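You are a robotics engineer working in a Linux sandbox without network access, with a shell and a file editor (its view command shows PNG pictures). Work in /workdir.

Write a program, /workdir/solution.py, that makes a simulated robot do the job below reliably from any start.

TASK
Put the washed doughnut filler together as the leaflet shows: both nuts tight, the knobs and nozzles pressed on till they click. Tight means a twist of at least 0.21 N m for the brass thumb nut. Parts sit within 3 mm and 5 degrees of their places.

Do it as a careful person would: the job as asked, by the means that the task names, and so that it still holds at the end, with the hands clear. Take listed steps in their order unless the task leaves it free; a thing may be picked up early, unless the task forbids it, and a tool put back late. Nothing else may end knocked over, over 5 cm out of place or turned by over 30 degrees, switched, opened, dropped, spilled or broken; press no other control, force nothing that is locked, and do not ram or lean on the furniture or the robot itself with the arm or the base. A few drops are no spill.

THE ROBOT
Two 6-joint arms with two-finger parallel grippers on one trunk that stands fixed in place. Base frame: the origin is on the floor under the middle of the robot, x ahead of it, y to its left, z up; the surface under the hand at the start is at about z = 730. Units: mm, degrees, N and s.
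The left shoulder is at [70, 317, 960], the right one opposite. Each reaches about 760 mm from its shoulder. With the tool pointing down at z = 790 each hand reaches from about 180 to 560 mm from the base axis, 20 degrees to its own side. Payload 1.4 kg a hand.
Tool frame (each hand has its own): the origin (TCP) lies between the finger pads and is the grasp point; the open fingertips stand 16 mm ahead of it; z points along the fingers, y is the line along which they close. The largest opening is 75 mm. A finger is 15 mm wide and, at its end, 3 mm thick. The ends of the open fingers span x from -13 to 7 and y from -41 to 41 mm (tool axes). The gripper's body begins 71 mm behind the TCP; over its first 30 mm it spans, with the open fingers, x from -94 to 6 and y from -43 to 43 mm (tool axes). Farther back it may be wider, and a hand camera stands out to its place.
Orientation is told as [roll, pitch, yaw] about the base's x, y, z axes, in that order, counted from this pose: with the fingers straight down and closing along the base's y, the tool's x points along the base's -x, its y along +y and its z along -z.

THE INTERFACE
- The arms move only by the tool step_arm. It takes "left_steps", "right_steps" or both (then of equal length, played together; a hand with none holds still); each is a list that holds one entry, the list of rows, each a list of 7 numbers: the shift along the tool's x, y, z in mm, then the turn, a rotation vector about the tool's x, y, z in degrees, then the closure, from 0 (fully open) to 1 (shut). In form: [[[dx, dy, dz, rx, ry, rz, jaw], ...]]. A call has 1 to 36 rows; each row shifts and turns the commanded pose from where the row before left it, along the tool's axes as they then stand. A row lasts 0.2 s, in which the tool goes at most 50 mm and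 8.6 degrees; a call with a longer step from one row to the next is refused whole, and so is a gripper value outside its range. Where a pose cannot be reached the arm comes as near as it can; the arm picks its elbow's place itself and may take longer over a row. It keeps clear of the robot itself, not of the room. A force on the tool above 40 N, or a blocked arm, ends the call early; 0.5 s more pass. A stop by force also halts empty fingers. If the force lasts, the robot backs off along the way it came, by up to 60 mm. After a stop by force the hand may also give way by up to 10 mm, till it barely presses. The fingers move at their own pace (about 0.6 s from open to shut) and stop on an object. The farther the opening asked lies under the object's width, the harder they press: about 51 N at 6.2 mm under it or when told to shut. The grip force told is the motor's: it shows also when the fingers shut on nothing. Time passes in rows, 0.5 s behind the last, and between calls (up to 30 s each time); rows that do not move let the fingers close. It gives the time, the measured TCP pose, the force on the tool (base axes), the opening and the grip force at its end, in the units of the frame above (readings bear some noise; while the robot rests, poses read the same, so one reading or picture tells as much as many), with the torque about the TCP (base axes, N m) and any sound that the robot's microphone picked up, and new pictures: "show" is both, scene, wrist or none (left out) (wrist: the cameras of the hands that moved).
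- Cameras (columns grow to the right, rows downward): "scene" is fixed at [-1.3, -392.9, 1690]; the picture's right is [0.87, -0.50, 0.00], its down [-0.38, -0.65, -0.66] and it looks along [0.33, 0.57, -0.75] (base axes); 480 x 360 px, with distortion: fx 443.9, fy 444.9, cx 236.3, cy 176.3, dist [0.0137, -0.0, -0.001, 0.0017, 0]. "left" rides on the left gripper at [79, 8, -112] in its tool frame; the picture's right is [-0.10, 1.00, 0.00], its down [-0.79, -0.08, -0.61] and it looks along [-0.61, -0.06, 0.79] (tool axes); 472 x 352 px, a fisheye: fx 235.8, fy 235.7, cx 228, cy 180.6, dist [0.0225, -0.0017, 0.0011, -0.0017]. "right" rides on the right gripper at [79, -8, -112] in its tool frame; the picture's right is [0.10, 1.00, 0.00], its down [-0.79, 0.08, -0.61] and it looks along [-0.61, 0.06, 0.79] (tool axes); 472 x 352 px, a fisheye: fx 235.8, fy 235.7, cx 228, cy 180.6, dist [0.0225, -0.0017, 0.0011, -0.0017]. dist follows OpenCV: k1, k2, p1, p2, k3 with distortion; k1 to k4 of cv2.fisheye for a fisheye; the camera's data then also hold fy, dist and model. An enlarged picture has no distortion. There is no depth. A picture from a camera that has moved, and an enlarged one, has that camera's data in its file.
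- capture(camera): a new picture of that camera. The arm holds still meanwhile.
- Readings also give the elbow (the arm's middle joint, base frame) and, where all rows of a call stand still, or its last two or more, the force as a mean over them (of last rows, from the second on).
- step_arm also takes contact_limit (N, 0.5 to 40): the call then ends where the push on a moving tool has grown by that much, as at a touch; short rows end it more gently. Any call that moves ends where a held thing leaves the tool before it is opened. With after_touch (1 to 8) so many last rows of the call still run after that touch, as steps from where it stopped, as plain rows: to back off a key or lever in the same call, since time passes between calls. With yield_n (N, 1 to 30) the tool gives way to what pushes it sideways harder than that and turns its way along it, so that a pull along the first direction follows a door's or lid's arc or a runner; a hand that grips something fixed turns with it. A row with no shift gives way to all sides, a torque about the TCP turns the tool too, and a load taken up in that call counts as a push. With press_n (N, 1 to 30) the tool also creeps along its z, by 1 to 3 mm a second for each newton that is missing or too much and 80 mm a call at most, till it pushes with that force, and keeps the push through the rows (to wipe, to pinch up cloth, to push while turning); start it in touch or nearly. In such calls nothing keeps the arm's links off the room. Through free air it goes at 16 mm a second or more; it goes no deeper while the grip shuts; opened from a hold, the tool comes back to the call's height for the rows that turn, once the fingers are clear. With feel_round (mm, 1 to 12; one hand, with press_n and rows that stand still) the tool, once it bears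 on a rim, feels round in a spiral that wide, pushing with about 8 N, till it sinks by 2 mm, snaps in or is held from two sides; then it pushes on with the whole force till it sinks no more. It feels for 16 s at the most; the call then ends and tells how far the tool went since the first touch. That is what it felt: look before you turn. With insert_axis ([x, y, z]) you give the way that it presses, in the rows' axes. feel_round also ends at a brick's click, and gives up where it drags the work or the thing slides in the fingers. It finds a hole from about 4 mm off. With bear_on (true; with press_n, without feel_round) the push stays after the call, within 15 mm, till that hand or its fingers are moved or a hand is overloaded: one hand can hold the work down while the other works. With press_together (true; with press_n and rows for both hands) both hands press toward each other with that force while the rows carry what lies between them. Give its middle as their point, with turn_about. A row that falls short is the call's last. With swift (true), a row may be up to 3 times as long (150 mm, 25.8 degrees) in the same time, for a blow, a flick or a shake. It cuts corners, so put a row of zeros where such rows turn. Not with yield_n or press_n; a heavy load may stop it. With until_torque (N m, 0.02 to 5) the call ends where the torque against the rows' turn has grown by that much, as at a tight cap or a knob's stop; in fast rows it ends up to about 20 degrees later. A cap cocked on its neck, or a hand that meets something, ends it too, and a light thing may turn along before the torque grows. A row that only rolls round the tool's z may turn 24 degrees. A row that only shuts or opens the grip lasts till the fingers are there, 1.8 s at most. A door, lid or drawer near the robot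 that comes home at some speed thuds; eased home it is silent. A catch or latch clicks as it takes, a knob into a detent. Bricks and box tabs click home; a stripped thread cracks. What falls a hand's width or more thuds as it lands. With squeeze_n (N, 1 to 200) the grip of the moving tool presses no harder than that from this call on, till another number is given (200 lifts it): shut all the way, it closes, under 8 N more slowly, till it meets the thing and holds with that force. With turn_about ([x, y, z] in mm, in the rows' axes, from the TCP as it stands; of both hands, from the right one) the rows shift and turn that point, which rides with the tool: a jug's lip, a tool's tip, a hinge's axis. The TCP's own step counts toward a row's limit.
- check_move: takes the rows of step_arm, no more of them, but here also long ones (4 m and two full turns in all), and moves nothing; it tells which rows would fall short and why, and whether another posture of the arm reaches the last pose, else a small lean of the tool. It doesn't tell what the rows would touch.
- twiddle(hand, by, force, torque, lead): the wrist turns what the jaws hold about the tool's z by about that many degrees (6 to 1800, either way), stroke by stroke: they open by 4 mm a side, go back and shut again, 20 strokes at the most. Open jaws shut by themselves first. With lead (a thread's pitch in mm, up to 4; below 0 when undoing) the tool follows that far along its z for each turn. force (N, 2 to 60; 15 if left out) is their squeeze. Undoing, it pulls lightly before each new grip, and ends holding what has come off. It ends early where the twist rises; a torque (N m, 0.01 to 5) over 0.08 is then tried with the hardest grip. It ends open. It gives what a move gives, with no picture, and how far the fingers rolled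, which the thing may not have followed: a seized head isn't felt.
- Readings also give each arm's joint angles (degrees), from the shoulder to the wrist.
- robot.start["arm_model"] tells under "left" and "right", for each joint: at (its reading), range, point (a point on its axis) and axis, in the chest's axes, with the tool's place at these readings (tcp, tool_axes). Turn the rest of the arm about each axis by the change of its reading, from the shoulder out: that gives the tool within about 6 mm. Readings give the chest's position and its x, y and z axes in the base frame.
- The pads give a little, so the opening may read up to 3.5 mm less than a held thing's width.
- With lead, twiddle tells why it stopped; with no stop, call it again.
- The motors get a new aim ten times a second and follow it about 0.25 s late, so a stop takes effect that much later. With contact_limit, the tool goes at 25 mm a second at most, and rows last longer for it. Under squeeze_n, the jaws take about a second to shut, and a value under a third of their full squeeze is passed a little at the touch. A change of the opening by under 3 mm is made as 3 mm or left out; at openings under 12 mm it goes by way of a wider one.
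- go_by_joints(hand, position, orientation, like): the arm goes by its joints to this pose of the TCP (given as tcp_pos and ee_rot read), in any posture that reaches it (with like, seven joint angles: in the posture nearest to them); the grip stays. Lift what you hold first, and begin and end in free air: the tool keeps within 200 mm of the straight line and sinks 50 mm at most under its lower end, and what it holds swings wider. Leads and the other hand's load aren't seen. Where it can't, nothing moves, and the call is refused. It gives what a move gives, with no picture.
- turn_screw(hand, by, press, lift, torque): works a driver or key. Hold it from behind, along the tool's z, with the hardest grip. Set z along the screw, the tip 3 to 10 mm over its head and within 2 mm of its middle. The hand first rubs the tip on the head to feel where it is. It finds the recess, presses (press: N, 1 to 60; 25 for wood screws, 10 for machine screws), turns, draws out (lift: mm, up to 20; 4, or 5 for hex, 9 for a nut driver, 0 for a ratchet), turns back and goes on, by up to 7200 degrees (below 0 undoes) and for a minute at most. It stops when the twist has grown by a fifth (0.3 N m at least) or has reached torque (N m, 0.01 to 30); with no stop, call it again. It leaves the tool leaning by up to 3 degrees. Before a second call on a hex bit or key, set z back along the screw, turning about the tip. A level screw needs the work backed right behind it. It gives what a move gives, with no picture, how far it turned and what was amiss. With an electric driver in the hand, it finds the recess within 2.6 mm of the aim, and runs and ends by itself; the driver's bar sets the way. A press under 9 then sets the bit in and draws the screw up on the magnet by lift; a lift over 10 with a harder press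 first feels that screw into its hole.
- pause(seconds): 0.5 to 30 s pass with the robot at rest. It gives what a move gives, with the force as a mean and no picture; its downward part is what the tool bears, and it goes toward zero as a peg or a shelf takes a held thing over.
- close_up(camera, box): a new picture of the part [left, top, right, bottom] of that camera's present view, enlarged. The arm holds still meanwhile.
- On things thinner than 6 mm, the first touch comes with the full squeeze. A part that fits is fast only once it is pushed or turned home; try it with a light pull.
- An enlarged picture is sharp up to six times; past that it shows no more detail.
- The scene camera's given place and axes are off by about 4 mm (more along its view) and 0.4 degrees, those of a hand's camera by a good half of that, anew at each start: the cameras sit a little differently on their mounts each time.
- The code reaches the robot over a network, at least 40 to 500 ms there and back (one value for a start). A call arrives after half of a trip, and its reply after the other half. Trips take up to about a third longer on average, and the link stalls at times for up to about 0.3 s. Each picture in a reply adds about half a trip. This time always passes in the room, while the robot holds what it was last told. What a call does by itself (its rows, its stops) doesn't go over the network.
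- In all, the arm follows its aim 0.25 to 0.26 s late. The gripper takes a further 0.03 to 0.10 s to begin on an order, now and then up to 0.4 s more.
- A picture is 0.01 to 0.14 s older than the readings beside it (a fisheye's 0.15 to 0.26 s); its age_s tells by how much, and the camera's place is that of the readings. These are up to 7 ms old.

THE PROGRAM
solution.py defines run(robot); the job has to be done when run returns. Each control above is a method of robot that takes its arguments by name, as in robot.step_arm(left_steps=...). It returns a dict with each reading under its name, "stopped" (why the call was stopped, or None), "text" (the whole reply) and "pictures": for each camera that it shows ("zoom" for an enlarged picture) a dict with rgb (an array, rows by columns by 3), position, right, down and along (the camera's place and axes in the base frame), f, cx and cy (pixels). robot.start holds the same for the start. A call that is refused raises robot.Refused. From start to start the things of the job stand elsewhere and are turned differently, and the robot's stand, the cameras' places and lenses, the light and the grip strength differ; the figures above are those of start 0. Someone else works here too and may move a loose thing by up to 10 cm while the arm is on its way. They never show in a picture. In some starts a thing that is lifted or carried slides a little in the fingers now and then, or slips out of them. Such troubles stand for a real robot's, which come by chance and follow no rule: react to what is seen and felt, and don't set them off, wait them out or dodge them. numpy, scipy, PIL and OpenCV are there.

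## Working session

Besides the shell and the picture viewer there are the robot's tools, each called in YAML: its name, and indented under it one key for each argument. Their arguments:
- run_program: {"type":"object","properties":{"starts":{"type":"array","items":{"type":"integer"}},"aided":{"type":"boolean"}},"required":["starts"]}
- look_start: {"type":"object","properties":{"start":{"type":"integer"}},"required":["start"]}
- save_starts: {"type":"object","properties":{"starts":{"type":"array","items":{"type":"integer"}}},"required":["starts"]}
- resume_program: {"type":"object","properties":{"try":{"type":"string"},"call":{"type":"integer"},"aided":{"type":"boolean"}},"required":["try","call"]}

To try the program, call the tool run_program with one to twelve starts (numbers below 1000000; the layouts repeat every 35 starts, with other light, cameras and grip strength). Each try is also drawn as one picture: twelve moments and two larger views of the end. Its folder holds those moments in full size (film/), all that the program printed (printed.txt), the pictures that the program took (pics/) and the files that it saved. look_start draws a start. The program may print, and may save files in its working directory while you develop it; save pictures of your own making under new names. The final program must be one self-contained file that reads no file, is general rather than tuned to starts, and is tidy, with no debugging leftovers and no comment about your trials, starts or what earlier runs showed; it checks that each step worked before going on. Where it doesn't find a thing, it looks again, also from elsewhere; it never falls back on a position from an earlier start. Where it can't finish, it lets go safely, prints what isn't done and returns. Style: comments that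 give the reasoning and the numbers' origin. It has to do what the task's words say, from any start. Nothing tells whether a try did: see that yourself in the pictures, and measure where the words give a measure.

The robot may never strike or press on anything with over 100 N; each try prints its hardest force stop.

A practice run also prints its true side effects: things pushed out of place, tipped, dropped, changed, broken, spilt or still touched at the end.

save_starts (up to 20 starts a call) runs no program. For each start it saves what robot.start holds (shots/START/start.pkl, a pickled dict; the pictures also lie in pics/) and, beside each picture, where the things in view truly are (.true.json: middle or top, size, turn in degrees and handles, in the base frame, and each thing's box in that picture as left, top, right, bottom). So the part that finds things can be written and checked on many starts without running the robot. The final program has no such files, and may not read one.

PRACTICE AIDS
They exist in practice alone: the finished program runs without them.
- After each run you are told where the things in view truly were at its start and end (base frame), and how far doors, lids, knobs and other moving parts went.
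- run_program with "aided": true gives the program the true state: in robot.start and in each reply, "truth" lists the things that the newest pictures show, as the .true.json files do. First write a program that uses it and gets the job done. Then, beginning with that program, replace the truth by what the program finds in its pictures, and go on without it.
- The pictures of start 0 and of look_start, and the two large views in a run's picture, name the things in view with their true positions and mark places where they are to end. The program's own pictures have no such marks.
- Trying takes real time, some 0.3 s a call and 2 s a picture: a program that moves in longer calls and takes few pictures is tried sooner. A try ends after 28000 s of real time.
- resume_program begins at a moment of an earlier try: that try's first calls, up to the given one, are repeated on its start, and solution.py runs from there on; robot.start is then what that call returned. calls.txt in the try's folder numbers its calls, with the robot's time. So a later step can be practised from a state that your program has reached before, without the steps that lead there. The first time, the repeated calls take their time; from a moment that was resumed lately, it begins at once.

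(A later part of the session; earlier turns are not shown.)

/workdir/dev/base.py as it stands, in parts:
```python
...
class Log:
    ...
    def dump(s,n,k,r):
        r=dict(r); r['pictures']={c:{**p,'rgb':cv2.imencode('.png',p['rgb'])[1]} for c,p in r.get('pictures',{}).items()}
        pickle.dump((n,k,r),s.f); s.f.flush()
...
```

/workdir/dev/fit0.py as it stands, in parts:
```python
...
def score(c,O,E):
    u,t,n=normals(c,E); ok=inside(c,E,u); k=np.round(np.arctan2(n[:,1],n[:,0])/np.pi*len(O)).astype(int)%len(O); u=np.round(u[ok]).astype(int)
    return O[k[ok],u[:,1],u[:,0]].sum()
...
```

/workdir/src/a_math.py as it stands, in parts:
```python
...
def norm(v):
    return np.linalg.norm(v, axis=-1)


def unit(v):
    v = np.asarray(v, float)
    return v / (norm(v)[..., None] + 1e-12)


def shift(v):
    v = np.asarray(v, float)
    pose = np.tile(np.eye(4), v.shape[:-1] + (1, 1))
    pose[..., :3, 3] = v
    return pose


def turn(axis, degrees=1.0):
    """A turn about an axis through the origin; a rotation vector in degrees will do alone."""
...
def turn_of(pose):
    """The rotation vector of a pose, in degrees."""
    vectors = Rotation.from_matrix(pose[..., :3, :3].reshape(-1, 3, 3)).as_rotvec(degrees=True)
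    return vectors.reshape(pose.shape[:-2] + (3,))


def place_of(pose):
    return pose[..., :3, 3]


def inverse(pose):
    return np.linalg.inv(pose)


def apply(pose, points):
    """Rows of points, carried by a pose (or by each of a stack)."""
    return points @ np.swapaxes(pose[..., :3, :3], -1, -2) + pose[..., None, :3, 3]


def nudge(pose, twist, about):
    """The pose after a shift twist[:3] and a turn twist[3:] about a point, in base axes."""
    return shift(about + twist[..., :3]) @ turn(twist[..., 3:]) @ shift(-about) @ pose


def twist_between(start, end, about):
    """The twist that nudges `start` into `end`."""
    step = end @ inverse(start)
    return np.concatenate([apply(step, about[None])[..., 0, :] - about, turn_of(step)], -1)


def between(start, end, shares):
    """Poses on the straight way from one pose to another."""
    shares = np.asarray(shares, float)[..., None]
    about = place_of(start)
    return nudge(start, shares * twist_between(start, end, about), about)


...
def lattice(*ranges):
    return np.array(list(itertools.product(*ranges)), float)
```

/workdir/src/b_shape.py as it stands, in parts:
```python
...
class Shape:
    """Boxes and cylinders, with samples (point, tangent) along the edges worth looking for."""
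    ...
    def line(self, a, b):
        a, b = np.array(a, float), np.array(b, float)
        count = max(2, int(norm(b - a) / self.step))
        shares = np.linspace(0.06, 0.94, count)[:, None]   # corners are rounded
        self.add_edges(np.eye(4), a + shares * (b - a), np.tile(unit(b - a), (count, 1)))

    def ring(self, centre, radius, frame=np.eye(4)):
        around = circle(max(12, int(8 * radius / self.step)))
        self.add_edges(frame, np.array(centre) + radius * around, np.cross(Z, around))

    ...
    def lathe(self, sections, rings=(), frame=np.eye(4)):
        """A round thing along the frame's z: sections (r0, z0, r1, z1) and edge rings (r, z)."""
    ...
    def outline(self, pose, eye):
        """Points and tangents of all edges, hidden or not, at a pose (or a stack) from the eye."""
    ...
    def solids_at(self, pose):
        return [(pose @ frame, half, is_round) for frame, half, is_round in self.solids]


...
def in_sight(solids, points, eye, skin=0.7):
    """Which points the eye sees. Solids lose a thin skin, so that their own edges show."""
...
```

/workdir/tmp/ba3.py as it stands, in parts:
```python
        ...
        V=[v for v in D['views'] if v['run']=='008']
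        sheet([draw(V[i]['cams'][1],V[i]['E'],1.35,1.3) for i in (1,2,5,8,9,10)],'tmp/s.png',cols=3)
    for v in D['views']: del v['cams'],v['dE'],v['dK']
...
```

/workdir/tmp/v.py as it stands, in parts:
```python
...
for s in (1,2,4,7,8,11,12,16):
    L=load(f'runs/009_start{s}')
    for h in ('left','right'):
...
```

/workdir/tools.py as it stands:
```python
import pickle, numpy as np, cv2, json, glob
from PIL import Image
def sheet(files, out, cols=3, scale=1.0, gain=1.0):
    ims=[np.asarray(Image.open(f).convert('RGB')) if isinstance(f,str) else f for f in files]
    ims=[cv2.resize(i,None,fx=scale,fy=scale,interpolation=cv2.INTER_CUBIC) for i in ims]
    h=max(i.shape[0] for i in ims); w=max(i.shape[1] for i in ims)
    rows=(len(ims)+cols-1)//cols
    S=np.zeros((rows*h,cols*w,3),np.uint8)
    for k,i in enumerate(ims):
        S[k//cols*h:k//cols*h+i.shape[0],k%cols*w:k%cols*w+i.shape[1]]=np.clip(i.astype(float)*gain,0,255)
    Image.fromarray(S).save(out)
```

```bash
cd /workdir; cat > src/c_parts.py <<'E'
# ---------------------------------------------------------------------------------------------
# The kit. Sizes are the parts' own, in mm, measured in pictures; where they lie is looked up.
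# The body's and the trays' origins lie on the bench, x pointing away from the robot.
# ---------------------------------------------------------------------------------------------
BENCH = 730.0
ROW = (0.0, 55.0, -55.0)     # seats, spigots, holes and pockets all come at this pitch
STUDS = (102.0, -102.0)
# Colours as shares of red, green and blue, with the bench as white.
GREY, RED, BRASS, BLUE = (0.33, 0.33, 0.34), (0.68, 0.16, 0.16), (0.53, 0.39, 0.08), (0.15, 0.32, 0.53)


def body_shape():
    shape = Shape()
    top, front = P(76.0, 'H'), P(32.6, 'bx')
    shape.box((-front, front), (-P(120.0, 'by'), P(120.0, 'by')), (P(32.5, 'bz'), top), [top], True)
    shape.line((-front, -120, P(32.5, 'bz')), (-front, 120, P(32.5, 'bz')))
    foot = P(7.0, 'baz')
    shape.box((P(-39.4, 'bax0'), P(120.0, 'bax1')), (-P(130.0, 'bay'), P(130.0, 'bay')), (0, foot), [foot])
    shape.box((-26, 106), (-100, 100), (6, 32))                        # red plinth
    shape.box((30, 116), (-76, 76), (30, 110))                         # hopper
    rim = P(135.5, 'hz')
    shape.box((P(54.0, 'hx0'), P(120.0, 'hx1')), (-P(82.5, 'hy'), P(82.5, 'hy')), (100, rim), [rim])
    for y in ROW:
        shape.ring((0, y, top), P(19.6, 'sr'))
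        flange, pin, face, tip = P(11.0, 'flr'), P(5.2, 'sgr'), P(36.5, 'flx'), P(51.0, 'sgx')
        shape.lathe([(flange, front, flange, face), (pin, face, pin, tip)],
                    [(flange, face), (P(3.5, 'sgtr'), P(54.0, 'sgt'))],
                    shift((0, y, P(51.5, 'sgz'))) @ turn(Y, -90))
    for y in STUDS:
        shape.lathe([(P(4.0, 'str'), top, P(4.0, 'str'), 152)], [(3.2, P(154.0, 'stz'))], shift(y * Y))
    return shape


def deep_tray_shape():
    shape = Shape(7)
    top = P(21.0, 'lz')
    shape.box((P(-85.0, 'lx0'), P(205.0, 'lx1')), (-P(87.5, 'ly'), P(87.5, 'ly')), (0, top), [0.8, top])
    for y in ROW:
        shape.ring((P(-60.0, 'lhx'), y, top), P(6.8, 'lhr'))
        shape.ring((P(75.0, 'lpx'), y, top), P(19.9, 'lpr'))
    return shape


def flat_tray_shape():
    shape = Shape(7)
    top = P(8.0, 'rz')
    shape.box((P(-141.0, 'rx0'), P(143.0, 'rx1')), (P(-90.0, 'ry0'), P(158.0, 'ry1')), (0, top), [0.8, top])
    return shape


# The loose parts have their origin in their middle and their z upward as they are put on.
def ball_shape():
    shape = Shape()
    shape.radius = 9.5
    shape.lathe([(6.5, -6.5, 6.5, 6.5)])
    shape.cones = []
    return shape


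def barrel_shape():
    shape = Shape(4)
    shape.lathe([(18, -30, 18, 30)], [(18, 29.5), (P(14.5, 'bir'), 30), (18, -29.5), (P(5.0, 'bhr'), -30)])
    return shape


def nut_shape():
    shape = Shape(3)
    shape.lathe([(14.4, -3, 14.4, 8), (8, -8, 8, -3)],
                [(14.4, 8), (14.4, -3), (4.3, 8), (7.5, -8), (4.5, -8)])
    return shape


def piston_shape():
    shape = Shape(4)
    r, shoulder, stem = P(13.5, 'pr'), P(36.0, 'ptz'), P(3.6, 'psr')
    shape.lathe([(r, -59.5, r, shoulder), (stem, shoulder, stem, 58)],
                [(r, shoulder), (P(2.6, 'ptr'), 59.5), (r, -58.5)])
    return shape


def knob_shape():
    shape = Shape(3)
    shape.lathe([(P(11.0, 'kr0'), -12.5, P(11.0, 'kr0'), 2), (P(12.0, 'kr'), 2, P(12.0, 'kr'), 9), (12, 9, 8, 12.5)],
                [(P(11.0, 'kr0'), P(-12.0, 'kbz')), (P(12.0, 'kr'), P(9.0, 'kz'))])
    return shape


def nozzle_shape():
    shape = Shape(4)
    r, tube, neck, cone = P(11.0, 'nr'), P(4.0, 'ntr'), P(-7.3, 'nc2'), P(-13.0, 'nc')
    shape.lathe([(r, -35, r, cone), (r, cone, tube, neck), (tube, neck, tube, 32)],
                [(r, P(-34.0, 'nb')), (3, P(35.0, 'nt'))])
    return shape


def slab_shape(width, length, holes):
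    shape = Shape()
    shape.box((-width / 2, width / 2), (-length / 2, length / 2), (-6, 6), [-5.7, 5.7])
    for y, r in holes:
        shape.ring((0, y, 6), r)
    return shape


class Kind:
    """A sort of part: shape, colour, the poses that look the same, and the ways it can rest."""

    def __init__(self, name, shape, colour, size, is_round=True):
        self.name, self.shape, self.colour, self.size = name, shape, np.array(colour), np.array(size, float)
        self.is_round = is_round
        self.spins = turn(Z, np.arange(0, 360, 15 if is_round else 180))
        self.rests = [np.eye(4)] if shape.radius else [np.eye(4), turn(X, 180), turn(Y, 90)]


BODY, DEEP_TRAY, FLAT_TRAY = body_shape(), deep_tray_shape(), flat_tray_shape()
BALL = Kind("ball", ball_shape(), RED, (19, 19, 19))
BARREL = Kind("barrel", barrel_shape(), GREY, (36, 36, 60))
NUT = Kind("nut", nut_shape(), BRASS, (28, 28, 16))
PISTON = Kind("piston", piston_shape(), GREY, (27, 27, 119))
KNOB = Kind("knob", knob_shape(), GREY, (24, 24, 25))
NOZZLE = Kind("nozzle", nozzle_shape(), GREY, (22, 22, 70))
PLATE = Kind("plate", slab_shape(50, 236, [(y, P(14.4, 'ph')) for y in ROW] + [(y, P(4.8, 'phr')) for y in STUDS]),
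             GREY, (50, 236, 12), False)
BAR = Kind("bar", slab_shape(26, 150, [(y, P(4.6, 'bh')) for y in ROW]), RED, (26, 150, 12), False)

# What each tray is made to hold, and where.
DEEP_TRAY_HOLDS = ([(KNOB, shift((0, y, 32.5))) for y in ROW]
                   + [(PISTON, shift((165, y, 65.5))) for y in ROW])
FLAT_TRAY_HOLDS = ([(PLATE, shift((0, 0, 30)) @ turn(Z, 90)), (BAR, shift((0, -68, 30)) @ turn(Z, 90))]
                   + [(NOZZLE, shift((x, y, 20)) @ turn(Y, -90))
                      for x, y in ((-93.3, 74), (-93.3, 129), (41.7, 129))])


E
cat > src/d_view.py <<'E'
# ---------------------------------------------------------------------------------------------
# Pictures
# ---------------------------------------------------------------------------------------------
class View:
    """One picture, and the frame of the camera that took it."""

    def __init__(self, picture, camera, blinds, white=None):
        self.camera, self.pose = camera, camera.pose
        self.focal = np.array([picture["f"], picture.get("fy", picture["f"])], np.float32)
        self.centre = np.array([picture["cx"], picture["cy"]], np.float32)
        self.fisheye = picture["dist"] if picture.get("model") == "fisheye" else None
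        rgb = cv2.GaussianBlur(picture["rgb"].astype(np.float32), (0, 0), 0.7)
        self.white = white_of(rgb) if white is None else white
        self.image = np.clip(rgb * (130 / self.white), 0, 255).astype(np.uint8)
        self.clear = np.zeros(rgb.shape[:2], np.uint8)
        self.clear[4:-4, 4:-4] = 1
        if self.fisheye is not None:   # the lens leaves the corners black, from 1.15 f on
            self.clear &= norm(np.indices(self.clear.shape).T - self.centre).T < 1.12 * self.focal[0]
        for corners in blinds:
            hull = cv2.convexHull(np.clip(self.project(corners), -3000, 3000).astype(np.int32))
            cv2.fillConvexPoly(self.clear, hull, 0)
        self.clear = cv2.erode(self.clear, np.ones((5, 5), np.uint8))
        self.maps = {}

    @property
    def eye(self):
        return place_of(self.pose)

    def project(self, points):
        local = (points - self.eye.astype(points.dtype)) @ self.pose[:3, :3].astype(points.dtype)
        if self.fisheye is None:
            scale = 1 / np.maximum(local[..., 2], 1e-3)
        else:
            off_axis = np.hypot(local[..., 0], local[..., 1]) + 1e-6
            theta = np.arctan2(off_axis, local[..., 2])
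            k1, k2, k3, k4 = map(float, self.fisheye)
            square = np.minimum(theta * theta, 1.5)
            scale = theta * (1 + square * (k1 + square * (k2 + square * (k3 + square * k4)))) / off_axis
        return local[..., :2] * scale[..., None] * self.focal + self.centre

    def cell(self, pixels):
        """Row and column of the nearest pixel; outside the picture, of its (masked) border."""
        height, width = self.clear.shape
        return (np.clip(pixels[..., 1] + 0.5, 0, height - 1).astype(int),
                np.clip(pixels[..., 0] + 0.5, 0, width - 1).astype(int))

    def shows(self, points):
        return self.clear[self.cell(self.project(points))] > 0

    def tint(self, points, colour):
        """How like a colour the picture is at these points, from 0 to 1."""
        rgb = self.image[self.cell(self.project(points))] + 3.0
        return np.exp(-0.5 * (norm(rgb / rgb.sum(-1, keepdims=True) - colour) / 0.13) ** 2)

    def lines(self, points, tangents):
        """Where edge samples show: pixels, and unit vectors along and across the edge."""
        pixels = self.project(points)
        along = unit(self.project(points + 0.1 * tangents) - pixels)
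        return pixels, along, along[..., ::-1] * [-1, 1]

    def edges_near(self, lines, doubt):
        """For each sample, how far across it the likeliest edge lies (px) and its weight (0 to 1)."""
        pixels, along, across = lines
        half = int(min(26, 2.5 * doubt.max() + 3))
        steps = np.arange(-half, half + 1.0)
        spots = np.float32(pixels[:, None] + steps[:, None] * across[:, None])
        picture = self.image.astype(np.float32)
        before, middle, after = (cv2.remap(picture, spots + np.float32(side * along[:, None]), None,
                                           cv2.INTER_LINEAR, borderMode=cv2.BORDER_REPLICATE)
                                 for side in (-1.5, 0, 1.5))
        profile = (before + middle + after) / 3
        # Grey levels per pixel across the edge, less what an edge of another direction would add.
        slope = (norm(profile[:, 2:] - profile[:, :-2]) / 2 - 0.2 * norm(after - before)[:, 1:-1]) / 3 ** 0.5
        left, here, right = slope[:, :-2], slope[:, 1:-1], slope[:, 2:]
        peaks = here * (here >= left) * (here >= right)
        steps = steps[2:-2]
        best = np.argmax(np.minimum(peaks, 12) * np.exp(-0.5 * (steps / doubt[:, None]) ** 2), 1)
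        left, here, right, peak = (a[np.arange(len(best)), best] for a in (left, here, right, peaks))
        miss = steps[best] + np.clip(0.5 * (left - right) / (left - 2 * here + right - 1e-6), -0.5, 0.5)
        # Grain gives slopes up to about 1.2; from 4 on an edge is certain.
        return miss, np.clip((peak - 1.2) / 2.8, 0, 1) / (1 + (miss / (0.8 * doubt)) ** 2) ** 2

    def edge_maps(self, slack):
        """For each of 8 directions: is there such an edge within `slack` px, beyond chance?"""
        if slack not in self.maps:
            dx, dy = (cv2.Sobel(self.image, cv2.CV_32F, 1 - i, i, scale=1 / 8) for i in (0, 1))
            xx, xy, yy = ((a * b).mean(2) for a, b in ((dx, dx), (dx, dy), (dy, dy)))
            layers = []
            for a in np.arange(8) * np.pi / 8:
                square = np.abs(xx * np.cos(a) ** 2 + xy * np.sin(2 * a) + yy * np.sin(a) ** 2)
                slope = np.sqrt(square) - 2 * np.sqrt(np.abs(xx + yy - square))
                layer = np.float32(np.clip((slope - 1.2) / 2.8, 0, 1) * self.clear)
                layer = cv2.dilate(layer, np.ones((2 * slack - 1,) * 2, np.uint8))
                layers.append(cv2.GaussianBlur(layer, (0, 0), 0.6 * slack))
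            layers = np.array(layers)
            self.maps[slack] = np.int8(100 * (layers - 0.7 * layers.mean(0)))
        return self.maps[slack]

    def votes(self, points, tangents, offsets, slack):
        """The summed edge evidence for an outline at each of many offsets, and the samples' count."""
        across = self.lines(points, tangents)[2]
        layer = np.round(np.arctan2(across[:, 1], across[:, 0]) * 8 / np.pi).astype(int) % 8
        row, column = self.cell(self.project(np.float32(points) + np.float32(offsets[:, None])))
        clear = self.clear[row, column]
        return (self.edge_maps(slack)[layer, row, column] * clear).sum(1) / 100, clear.sum(1)


def white_of(rgb):
    """The bench's colour: that of the bright and nearly grey pixels."""
    pixels = rgb[::4, ::4].reshape(-1, 3)
    pixels = pixels[np.ptp(pixels, axis=1) < 0.22 * pixels.max(1)]
    bright = pixels.sum(1)
    return np.median(pixels[bright > 0.6 * np.percentile(bright, 90)], 0) + 1


E
cat > src/e_scene.py <<'E'
# ---------------------------------------------------------------------------------------------
# What is where. The arms' links, the cameras and all things form a tree of frames whose small
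# errors are the state of one Kalman filter; each picture corrects them by the edges it shows.
# ---------------------------------------------------------------------------------------------
class Frame:
    """A pose within a parent: a known motion (a joint, say), then a part that is estimated."""

    def __init__(self, parent, local, slot=None, shape=None):
        self.parent, self.local, self.slot, self.shape = parent, local, slot, shape
        self.motion = np.eye(4)
        self.pivot = place_of(local).copy()

    @property
    def base(self):
        return self.parent.pose @ self.motion if self.parent else self.motion

    @property
    def pose(self):
        return self.base @ self.local


class Scene:
    SIZE = 6 * 52

    def __init__(self):
        self.frames = []
        self.cov = np.zeros((self.SIZE, self.SIZE))
        self.things = []     # the frames that fill space

    def add(self, parent, local, doubt, shape=None):
        start = 6 * len(self.frames)
        self.frames.append(Frame(parent, local, slice(start, start + 6), shape))
        self.reset(self.frames[-1], parent, local, doubt)
        return self.frames[-1]

    def reset(self, frame, parent, local, doubt, pivot=None):
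        """Start a frame afresh; doubt is along and about the parent's axes, in mm and degrees."""
        frame.parent, frame.local = parent, local
        frame.pivot = place_of(local).copy() if pivot is None else pivot
        self.cov[frame.slot] = self.cov[:, frame.slot] = 0
        self.loosen(frame, doubt)

    def loosen(self, frame, doubt):
        self.cov[frame.slot, frame.slot] += np.diag(np.square(doubt))

    def fade(self, frame, share, doubt):
        """Keep only a share of what is known of an error that is `doubt` in size."""
        frame.local = between(np.eye(4), frame.local, share)
        self.cov[frame.slot] *= share
        self.cov[:, frame.slot] *= share
        self.loosen(frame, np.multiply(doubt, np.sqrt(1 - share ** 2)))

    def save(self):
        return self.cov.copy(), [(f, f.parent, f.local, f.pivot) for f in self.frames]

    def restore(self, state):
        self.cov = state[0].copy()
        for frame, parent, local, pivot in state[1]:
            frame.parent, frame.local, frame.pivot = parent, local, pivot

    def solids(self, without=()):
        return [s for thing in self.things if thing not in without for s in thing.shape.solids_at(thing.pose)]

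    def lever(self, frame, about):
        """The matrix that turns the state into this frame's twist about a point."""
        matrix = np.zeros((6, self.SIZE))
        while frame:
            if frame.slot:
                base = frame.base
                axes, arm = base[:3, :3], about - apply(base, frame.pivot[None])[0]
                block = matrix[:, frame.slot]
                block[:3, :3] = block[3:, 3:] = axes
                block[:3, 3:] = np.radians(np.cross(axes.T, arm).T)
            frame = frame.parent
        return matrix

    def samples(self, view, things, solids):
        """For each thing, which of its edge samples the view should show."""
        points = [thing.shape.outline(thing.pose, view.eye)[0] for thing in things]
        joined = np.concatenate(points)
        seen = view.shows(joined)
        seen[seen] = in_sight(solids, joined[seen], view.eye)
        return np.split(seen, np.cumsum([len(p) for p in points])[:-1])

    def fit(self, things, views, rounds=5):
        """Correct the state by the things' edges. Gives each thing's (matched, expected) samples.

        The search for an edge is as wide as the filter's doubt at first, and narrows each round.
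        """
        start = [(frame, frame.local) for frame in self.frames]
        offset = np.zeros(self.SIZE)
        others = self.solids(things)
        for count in range(rounds):
            tally = {thing: np.zeros(2) for thing in things}
            if count % 3 == 0:
                solids = others + [s for thing in things for s in thing.shape.solids_at(thing.pose)]
                seen = [self.samples(view, things, solids) for view in views]
            rows, misses = [np.zeros((1, self.SIZE))], [np.zeros(1)]
            for view, masks in zip(views, seen):
                for thing, mask in zip(things, masks):
                    if mask.sum() >= 4:
                        row, miss, matched = self.measure(view, thing, mask, 1 - count / max(1, rounds - 2))
                        rows.append(row)
                        misses.append(miss)
                        tally[thing] += matched, mask.sum()
            rows, misses = np.concatenate(rows), np.concatenate(misses)
            spread = self.cov @ rows.T
            gain = np.linalg.solve(rows @ spread + np.eye(len(rows)), spread.T).T
            offset = gain @ (misses + rows @ offset)
            moved = nudge(np.array([local for _, local in start]), offset.reshape(-1, 6)[:len(start)],
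                          np.array([frame.pivot for frame in self.frames]))
            for frame, local in zip(self.frames, moved):
                frame.local = local
            for view in views:
                view.pose = view.camera.pose
        self.cov -= gain @ spread.T
        self.cov = (self.cov + self.cov.T) / 2
        return tally

    def measure(self, view, thing, mask, width):
        """One thing's edges in one view, boiled down to six equations of unit variance."""
        points, tangents = (a[mask] for a in thing.shape.outline(thing.pose, view.eye))
        lines = view.lines(points, tangents)
        moved = view.project(points[:, None] + 0.1 * np.eye(3)) - lines[0][:, None]
        per_mm = (moved * lines[2][:, None]).sum(2) / 0.1
        about = points.mean(0)
        jacobian = np.hstack([per_mm, np.radians(np.cross(points - about, per_mm))])
        lever = self.lever(thing, about) - self.lever(view.camera, about)
        spread = np.sqrt(((jacobian @ (lever @ self.cov @ lever.T)) * jacobian).sum(1).clip(0, 100))
        # In the end an edge may be off by a pixel, or by the 0.4 mm that the shapes are true to.
        least = np.hypot(1.0, 0.4 * norm(per_mm))
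        doubt = least * np.maximum(1, 1.3 * spread / least) ** max(width, 0)
        miss, weight = view.edges_near(lines, doubt)
        scale = np.sqrt(weight) / doubt
        packed = np.linalg.qr(np.column_stack([jacobian, miss]) * scale[:, None], mode="r")[:6]
        return packed[:, :6] @ lever, packed[:, 6], weight.sum()


E
cat > src/f_arm.py <<'E'
# ---------------------------------------------------------------------------------------------
# An arm
# ---------------------------------------------------------------------------------------------
DOWN = np.diag([-1.0, 1, -1, 1])    # the tool with its fingers straight down
# From robot.start["arm_model"]: the way to each joint, its axis, and the way on to the TCP.
LINKS = shift([(0, 0, 0), (20, 0, 0), (0, 0, 264), (245, 0, 60), (0, 0, -74), (0, 0, 0)])
AXES = np.array([Z, Y, Y, Y, X, Z])
FLANGE = shift((-44, 0, -166.3)) @ DOWN
# The joints' ranges, counted from those links, less 4 degrees for the readings' errors.
LOWEST, HIGHEST = np.array([[-140, -84, -62, -174, -84, -114], [140, 114, 81, -6, 84, 114]])
# A finger from its tip backward: z, how far it reaches toward -x, and how thick it is.
FINGER = np.array([(16, -8.5, 2.8), (11, -12.5, 3.7), (6, -16, 4.5), (0, -20.5, 5.5), (-7, -27, 6.7),
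                   (-15, -34, 8.7), (-25, -43, 13), (-36, -56, 18), (-49, -85, 22), (-62, -92, 22)])


def finger_shape(side):
    """The outline that a finger shows its camera; y counts from the finger's inner face."""
    shape = Shape(2.5)
    inner = [(3, 0.15, 16), (-8, 0.15, 16), (-19, 0.15, 1.5), (-42, 1.6, -24.5)]
    outer = [(4.5, 2.8, 16), (5, 7.6, -12.5), (4.2, 17.3, -37)]
    for corners in np.array(inner) * [1, side, 1], np.array(outer) * [1, side, 1]:
        for a, b in zip(corners, corners[1:]):
            shape.line(a, b)
    shape.line((3.7, 0.5 * side, 16), (3.7, 2.3 * side, 16))
    return shape


def joints_of(poses, shoulder):
    """Joint angles for tool poses, as the motors would read them; NaN where out of reach."""
    wrist = apply(poses, np.array([[-44, 0, -166.3]]))[..., 0, :] - shoulder
    swivel = np.degrees(np.arctan2(wrist[..., 1], wrist[..., 0]))
    axes = turn(Z, -swivel) @ poses @ DOWN
    pitch = np.arctan2(axes[..., 0, 2], axes[..., 2, 2])
    out = norm(wrist[..., :2]) - 20 + 74 * np.sin(pitch)
    up = wrist[..., 2] + 74 * np.cos(pitch)
    forearm = np.hypot(245, 60)
    cosine = (out ** 2 + up ** 2 - 264 ** 2 - forearm ** 2) / (2 * 264 * forearm)
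    bend = np.arccos(np.where(np.abs(cosine) < 1, cosine, np.nan))
    lean = np.arctan2(out, up) - np.arctan2(forearm * np.sin(bend), 264 + forearm * np.cos(bend))
    elbow = bend + np.arctan2(60, 245) - np.pi / 2
    angles = [lean, elbow, pitch - lean - elbow, np.arcsin(np.clip(-axes[..., 1, 2], -1, 1)),
              np.arctan2(axes[..., 1, 0], axes[..., 1, 1])]
    return np.stack([swivel, *np.degrees(angles)], -1)


class Arm:
    # What is left of the readings' error once the joints' offsets are known. It changes over
    # some 100 mm of travel.
    WOBBLE = (0.7, 0.7, 0.7, 0.17, 0.17, 0.17)

    def __init__(self, robot, scene, side):
        self.robot, self.scene, self.side = robot, scene, side
        self.shoulder = np.array([60.0, 300 if side == "left" else -300, 960])
        # Each joint reads up to a few degrees wrong, and the whole arm sags a little.
        self.foot = scene.add(None, np.eye(4), (2, 2, 1, 0.7, 0.7, 0))
        self.foot.motion = shift(self.shoulder)
        self.links = []
        for axis in AXES:
            doubt = np.concatenate([[0.6] * 3, 0.25 + 1.4 * axis])
            self.links.append(scene.add(([self.foot] + self.links)[-1], np.eye(4), doubt))
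        self.flange = scene.add(self.links[-1], np.eye(4), (2.5, 2.5, 2.5, 0.3, 0.3, 1.5))
        self.flange.motion = FLANGE
        self.hand = scene.add(self.flange, np.eye(4), self.WOBBLE)
        self.fingers = [Frame(self.hand, np.eye(4), None, finger_shape(side)) for side in (1, -1)]
        self.reading = None
        self.read(robot.start)
        picture = robot.start["pictures"][side]
        mount = shift(picture["position"])
        mount[:3, :3] = Rotation.from_matrix(np.transpose([picture[k] for k in ("right", "down", "along")])).as_matrix()
        self.camera = scene.add(self.hand, inverse(self.reading) @ mount, (2, 2, 2, 0.25, 0.25, 0.25))

    def read(self, reply):
        """Take in a reply's readings."""
        self.reply, before = reply, self.reading
        self.reading = shift(reply[self.side + "_tcp_pos"])
        angles = Rotation.from_euler("xyz", reply[self.side + "_ee_rot"], degrees=True)
        self.reading[:3, :3] = angles.as_matrix() @ DOWN[:3, :3]
        self.joints = joints_of(self.reading, self.shoulder)
        self.opening = reply[self.side + "_grip_width"]
        for link, motion in zip(self.links, LINKS @ turn(AXES, self.joints)):
            link.motion = motion
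        for finger, side in zip(self.fingers, (1, -1)):
            finger.motion = shift(side * self.opening / 2 * Y)
        if before is not None:
            travel = norm(twist_between(before, self.reading, place_of(before)) * [1, 1, 1, 3, 3, 3])
            self.scene.fade(self.hand, np.exp(-travel / 150), self.WOBBLE)

    def chain(self, joints, true=True):
        """The poses of the six links and of the tool at these joint readings."""
        pose, poses = (self.foot.pose if true else self.foot.motion), []
        for i, link in enumerate(self.links):
            pose = pose @ LINKS[i] @ turn(AXES[i], joints[..., i]) @ (link.local if true else np.eye(4))
            poses.append(pose)
        return poses + [pose @ FLANGE @ (self.flange.local @ self.hand.local if true else np.eye(4))]

    def blinds(self, open_fingers=False):
        """The corners of the hand's parts that stand in its camera's view."""
        pieces = [lattice((-94, -45, 7), np.linspace(-75, 75, 7), (-56, -110))]
        if not open_fingers:
            corners = np.array([(x, y, z) for z, far, thick in FINGER for x in (far, 5) for y in (0, thick)])
            pieces += [(corners + self.opening / 2 * Y) * [1, side, 1] for side in (1, -1)]
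        return [apply(self.hand.pose, piece) for piece in pieces]


E
cat > dev/load.py <<'E'
import os; os.environ['OMP_NUM_THREADS']='1'; os.environ['OPENBLAS_NUM_THREADS']='1'
import sys,glob,pickle,time; sys.path[:0]=['/workdir/dev','/workdir']
import numpy as np, cv2
from base import load as loadlog
from tools import sheet
np.set_printoptions(precision=2,suppress=True,linewidth=200)
PV={}; PD={}
def P(v,k): PD[k]=v; return PV.get(k,v)
for f in sorted(glob.glob('/workdir/src/*.py')): exec(compile(open(f).read(),f,'exec'))
def overlay(view,scene,things,sc=2,im=None,col=(0,255,0)):
    if im is None:
        im=cv2.resize(view.image,None,fx=sc,fy=sc,interpolation=cv2.INTER_CUBIC); m=cv2.resize(view.clear,None,fx=sc,fy=sc,interpolation=0)==0; im[m]=im[m]*.7+[0,0,30]
    if not things: return im
    sol=scene.solids(things)+[s for t in things for s in t.shape.solids_at(t.pose)]
    for t,m in zip(things,scene.samples(view,things,sol)):
        if not m.any(): continue
        p,tg=(a[m] for a in t.shape.outline(t.pose,view.eye)); u,al,ac=view.lines(p,tg)
        for a,b in zip(u,al):
            q=(a+.5)*sc-.5; cv2.line(im,tuple(np.round((q-1.2*b)*16).astype(int)),tuple(np.round((q+1.2*b)*16).astype(int)),col,1,cv2.LINE_AA,4)
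    return im
class Fake:
    def __init__(s,start): s.start=start
E
```

```text
(no output)
```

```bash
cd /workdir; python - <<'E'
import re
p='src/e_scene.py'; s=open(p).read()
s=s.replace("def fit(self, things, views, rounds=5):","def fit(self, things, views, rounds=5, widest=10.0):")
s=s.replace("""                        row, miss, matched = self.measure(view, thing, mask, 1 - count / max(1, rounds - 2))
""","""                        width = max(0, 1 - count / (rounds - 2))
                        row, miss, matched = self.measure(view, thing, mask, widest, width)
""")
s=s.replace("def measure(self, view, thing, mask, width):","def measure(self, view, thing, mask, widest, width):")
s=s.replace(".sum(1).clip(0, 100))",".sum(1).clip(0))")
s=s.replace("doubt = least * np.maximum(1, 1.3 * spread / least) ** max(width, 0)","doubt = least * np.maximum(1, np.minimum(1.3 * spread, widest) / least) ** width")
open(p,'w').write(s)
E
cat > tmp/t1.py <<'E'
import sys; sys.path.insert(0,'dev')
from load import *
def best_offsets(score,offsets,count,apart):
    out=[]; score=score.copy()
    for _ in range(count):
        i=np.unravel_index(np.argmax(score),score.shape); out.append((score[i],i)); score[:,norm(offsets-offsets[i[1]])<apart]=-1e9
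    return out
def find_fixture(scene,view,shape,holds,known,frames):
    middle=view.eye*[1,1,0]+BENCH*Z+unit(view.pose[:3,2]*[1,1,0])*160
    offsets=lattice(np.arange(200,600,6.),np.arange(-250,650,6.),[BENCH])-middle
    offsets=offsets[view.shows(offsets+middle)]
    yaws=np.arange(-24,25,4.); score=[]
    for yaw in yaws:
        pose=shift(middle)@turn(Z,yaw); group=[(shape,pose)]+[(k.shape,pose@l) for k,l in holds]
        p,t=(np.concatenate(a) for a in zip(*[s.outline(m,view.eye) for s,m in group]))
        seen=in_sight([x for s,m in group for x in s.solids_at(m)],p,view.eye); k=np.flatnonzero(seen); k=k[np.linspace(0,len(k)-1,160).astype(int)]
        score.append(view.votes(p[k],t[k],offsets,3)[0]/160)
    res=[]; st=scene.save()
    for sc,(a,b) in best_offsets(np.array(score),offsets,3,12):
        scene.restore(st); scene.reset(frames[0],None,shift(middle+offsets[b])@turn(Z,yaws[a]),(30,30,.3,.05,.05,6))
        view.pose=view.camera.pose
        t=scene.fit(known+frames,[view],8,4.); m=sum(t[f] for f in frames)
        res.append((m[0],m[0]/max(m[1],1),sc,scene.save()))
    scene.restore(st); view.pose=view.camera.pose
    return max(res,key=lambda r:r[0])
out={}
for s in eval(sys.argv[1]):
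    L=loadlog(f'runs/009_start{s}'); sc=Scene(); arm=Arm(Fake(L[0][2]),sc,'left'); t0=time.process_time()
    fx=[]
    for shape,holds in ((BODY,[]),(DEEP_TRAY,DEEP_TRAY_HOLDS),(FLAT_TRAY,FLAT_TRAY_HOLDS)):
        f=sc.add(None,np.eye(4),[0]*6,shape); fx.append((shape,holds,[f]+[sc.add(f,l,(.7,.7,.3,.5,.5,.5),k.shape) for k,l in holds]))
    missing=list(fx); ims=[]; print('start',s); views=[]
    for i,(n,k,r) in enumerate(L[1:15]):
        arm.read(r); pic=r['pictures']['left']
        if i==0:
            v=View(pic,arm.camera,arm.blinds(True)); t=sc.fit(arm.fingers,[v],7); print(' fingers',[x.round() for x in t.values()],place_of(arm.camera.local))
        v=View(pic,arm.camera,arm.blinds()); msg=''
        if sc.things:
            t=sc.fit(sc.things,[v],6); msg=' '.join('%d/%d'%tuple(t[f[2][0]]) for f in fx if f[2][0] in t)
        for f in list(missing):
            m,share,c,st=find_fixture(sc,v,f[0],f[1],list(sc.things),f[2]); msg+=f' [{fx.index(f)}: {m:.0f} {share:.2f} {c:.2f}]'
            if share>.5 and m>100: sc.restore(st); sc.things+=f[2]; missing.remove(f); v.pose=v.camera.pose
        print(' ',msg,end=';')
        ims.append(overlay(v,sc,sc.things,1.3)); v.camera=Frame(None,v.pose); v.maps={}; views.append((v.pose,pic))
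    print('\n',[(place_of(f[2][0].pose)[:2].round(),turn_of(f[2][0].pose)[2].round(1)) for f in fx],round(time.process_time()-t0,1))
    out[s]=([f[2][0].pose for f in fx],views)
    sheet([ims[i] for i in (0,1,3,6,8,10,11,12,13)],'tmp/s.png',cols=3)
pickle.dump(out,open('tmp/t1.pkl','wb'))
E
python tmp/t1.py "(1,2,7,8,11,12,16,4)"
```

```text
start 1
 fingers [array([24., 42.]), array([26., 41.])] [  80.47   10.63 -111.19]
   [0: 211 0.39 0.44] [1: 92 0.14 0.22] [2: 242 0.33 0.44];   [0: 192 0.32 0.36] [1: 458 0.66 0.32] [2: 172 0.30 0.23];  42/243 [0: 50 0.09 0.24] [2: 82 0.13 0.23];  54/198 [0: 156 0.35 0.27] [2: 82 0.14 0.24];  47/94 [0: 55 0.12 0.15] [2: 46 0.11 0.21];  25/36 [0: 69 0.11 0.26] [2: 71 0.14 0.13];  0/0 [0: 69 0.12 0.25] [2: 218 0.69 0.20];  0/0 32/76 [0: 41 0.07 0.17];  0/0 30/49 [0: 32 0.08 0.22];  0/0 114/183 [0: 71 0.12 0.30];  0/0 129/194 [0: 226 0.48 0.40];  114/157 87/144 [0: 95 0.19 0.29];  47/148 43/85 [0: 174 0.43 0.27];  113/156 61/89 [0: 50 0.20 0.25];
 [(array([0., 0.]), np.float64(0.0)), (array([324., 521.]), np.float64(0.7)), (array([395., -24.]), np.float64(-2.3))] 30.2
start 2
 fingers [array([32., 43.]), array([29., 43.])] [  78.9     8.24 -112.67]
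   [0: 283 0.53 0.46] [1: 76 0.12 0.26] [2: 527 0.68 0.52];  213/599 32/79 [1: 425 0.64 0.42];  66/339 81/221 0/0;  79/456 112/188 0/0;  17/96 75/127 0/0;  95/180 46/91 0/13;  129/196 5/12 31/82;  71/146 0/0 59/104;  0/0 0/0 66/120;  93/253 0/0 60/150;  264/523 6/14 130/178;  69/196 105/179 56/81;  112/374 89/138 42/88;  124/320 103/154 89/119;
 [(array([407., 266.]), np.float64(-2.0)), (array([319., 520.]), np.float64(-3.1)), (array([369., -67.]), np.float64(-12.7))] 8.5
start 7
 fingers [array([33., 43.]), array([28., 43.])] [  76.78    9.68 -112.56]
   [0: 306 0.54 0.43] [1: 296 0.65 0.27] [2: 487 0.66 0.48];  54/558 29/278 2/16;  13/154 9/246 0/0;  28/297 11/238 0/0;  2/20 7/151 0/0;  5/92 5/130 0/0;  12/163 4/36 2/53;  14/120 0/0 6/86;  6/19 0/0 3/88;  30/318 0/0 2/173;  79/551 2/62 46/172;  45/247 23/176 35/99;  23/444 16/96 54/120;  25/310 39/233 33/86;
 [(array([411., 215.]), np.float64(-6.8)), (array([408., 485.]), np.float64(-21.1)), (array([368., -91.]), np.float64(-7.5))] 7.9
start 8
 fingers [array([ 6., 43.]), array([ 3., 42.])] [  80.      8.63 -112.91]
   [0: 227 0.39 0.44] [1: 377 0.68 0.26] [2: 366 0.63 0.38];  180/218 11/51 [0: 320 0.56 0.40];  97/184 175/245 0/0;  180/380 148/202 0/0;  6/15 67/85 0/0;  42/65 36/45 0/0;  77/109 14/20 36/62;  69/98 0/0 59/81;  10/37 0/0 71/107;  187/375 0/0 93/149;  301/562 48/63 87/135;  125/241 139/198 52/95;  163/512 89/168 38/87;  188/392 148/205 44/94;
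 [(array([352., 220.]), np.float64(-0.6)), (array([285., 476.]), np.float64(-0.6)), (array([ 315., -115.]), np.float64(-1.4))] 9.3
start 11
 fingers [array([32., 42.]), array([24., 42.])] [  79.28    7.62 -110.11]
   [0: 270 0.48 0.42] [1: 354 0.60 0.26] [2: 311 0.57 0.36];  19/240 1/18 [0: 252 0.48 0.38];  19/245 0/0 [0: 63 0.12 0.24];  23/225 0/0 [0: 81 0.15 0.23];  5/118 0/0 [0: 48 0.10 0.16];  16/66 0/0 [0: 65 0.13 0.23];  3/23 29/74 [0: 106 0.18 0.28];  0/0 15/85 [0: 53 0.10 0.18];  0/0 6/90 [0: 51 0.13 0.21];  0/0 27/159 [0: 81 0.20 0.28];  37/62 47/142 [0: 246 0.43 0.41];  20/228 64/117 [0: 78 0.19 0.27];  40/203 64/98 [0: 191 0.38 0.36];  55/207 21/90 [0: 68 0.21 0.25];
 [(array([0., 0.]), np.float64(0.0)), (array([352., 486.]), np.float64(0.4)), (array([396., -88.]), np.float64(7.5))] 23.0
start 12
 fingers [array([33., 43.]), array([21., 43.])] [  78.95    8.73 -113.1 ]
   [0: 270 0.49 0.46] [1: 66 0.12 0.20] [2: 470 0.63 0.53];  41/99 [0: 303 0.51 0.43] [1: 350 0.55 0.40];  118/328 125/225 0/0;  147/431 136/176 0/0;  45/84 90/123 0/0;  113/182 24/44 4/8;  105/182 0/0 59/100;  38/112 0/0 88/135;  0/0 0/0 92/142;  69/238 0/0 120/172;  222/515 0/0 122/174;  76/214 96/165 59/75;  121/391 59/148 74/124;  85/262 76/140 25/37;
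 [(array([415., 282.]), np.float64(0.9)), (array([293., 554.]), np.float64(3.8)), (array([480., -56.]), np.float64(7.9))] 10.2
start 16
 fingers [array([32., 42.]), array([27., 42.])] [  79.06    9.42 -112.73]
   [0: 223 0.40 0.44] [1: 370 0.64 0.23] [2: 504 0.65 0.47];  180/279 20/94 [0: 288 0.49 0.41];  158/236 0/0 [0: 89 0.16 0.22];  130/179 0/0 [0: 76 0.17 0.22];  108/138 0/0 [0: 56 0.12 0.15];  79/110 1/15 [0: 77 0.14 0.24];  13/15 59/95 [0: 81 0.14 0.26];  0/0 72/123 [0: 56 0.13 0.18];  0/0 57/88 [0: 67 0.16 0.22];  0/0 69/177 [0: 73 0.13 0.25];  15/18 131/185 [0: 240 0.47 0.39];  134/212 45/78 [0: 80 0.18 0.23];  91/180 52/95 [0: 174 0.40 0.30];  138/176 71/95 [0: 45 0.18 0.24];
 [(array([0., 0.]), np.float64(0.0)), (array([349., 537.]), np.float64(0.8)), (array([435., -39.]), np.float64(-10.1))] 23.4
start 4
 fingers [array([35., 43.]), array([29., 43.])] [  75.88    9.78 -110.28]
   [0: 314 0.54 0.43] [1: 70 0.13 0.21] [2: 347 0.62 0.35];  120/485 0/0 [1: 406 0.68 0.48];  23/75 48/206 0/0;  43/215 51/229 0/0;  0/0 17/49 0/0;  17/37 1/23 0/0;  19/59 0/0 4/43;  9/40 0/0 10/61;  0/0 0/0 1/62;  34/233 0/0 13/179;  96/494 1/6 32/143;  98/319 79/168 36/87;  96/550 12/95 22/92;  83/438 66/163 22/90;
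 [(array([392., 223.]), np.float64(-2.2)), (array([330., 493.]), np.float64(-3.9)), (array([ 376., -108.]), np.float64(6.4))] 7.9
```

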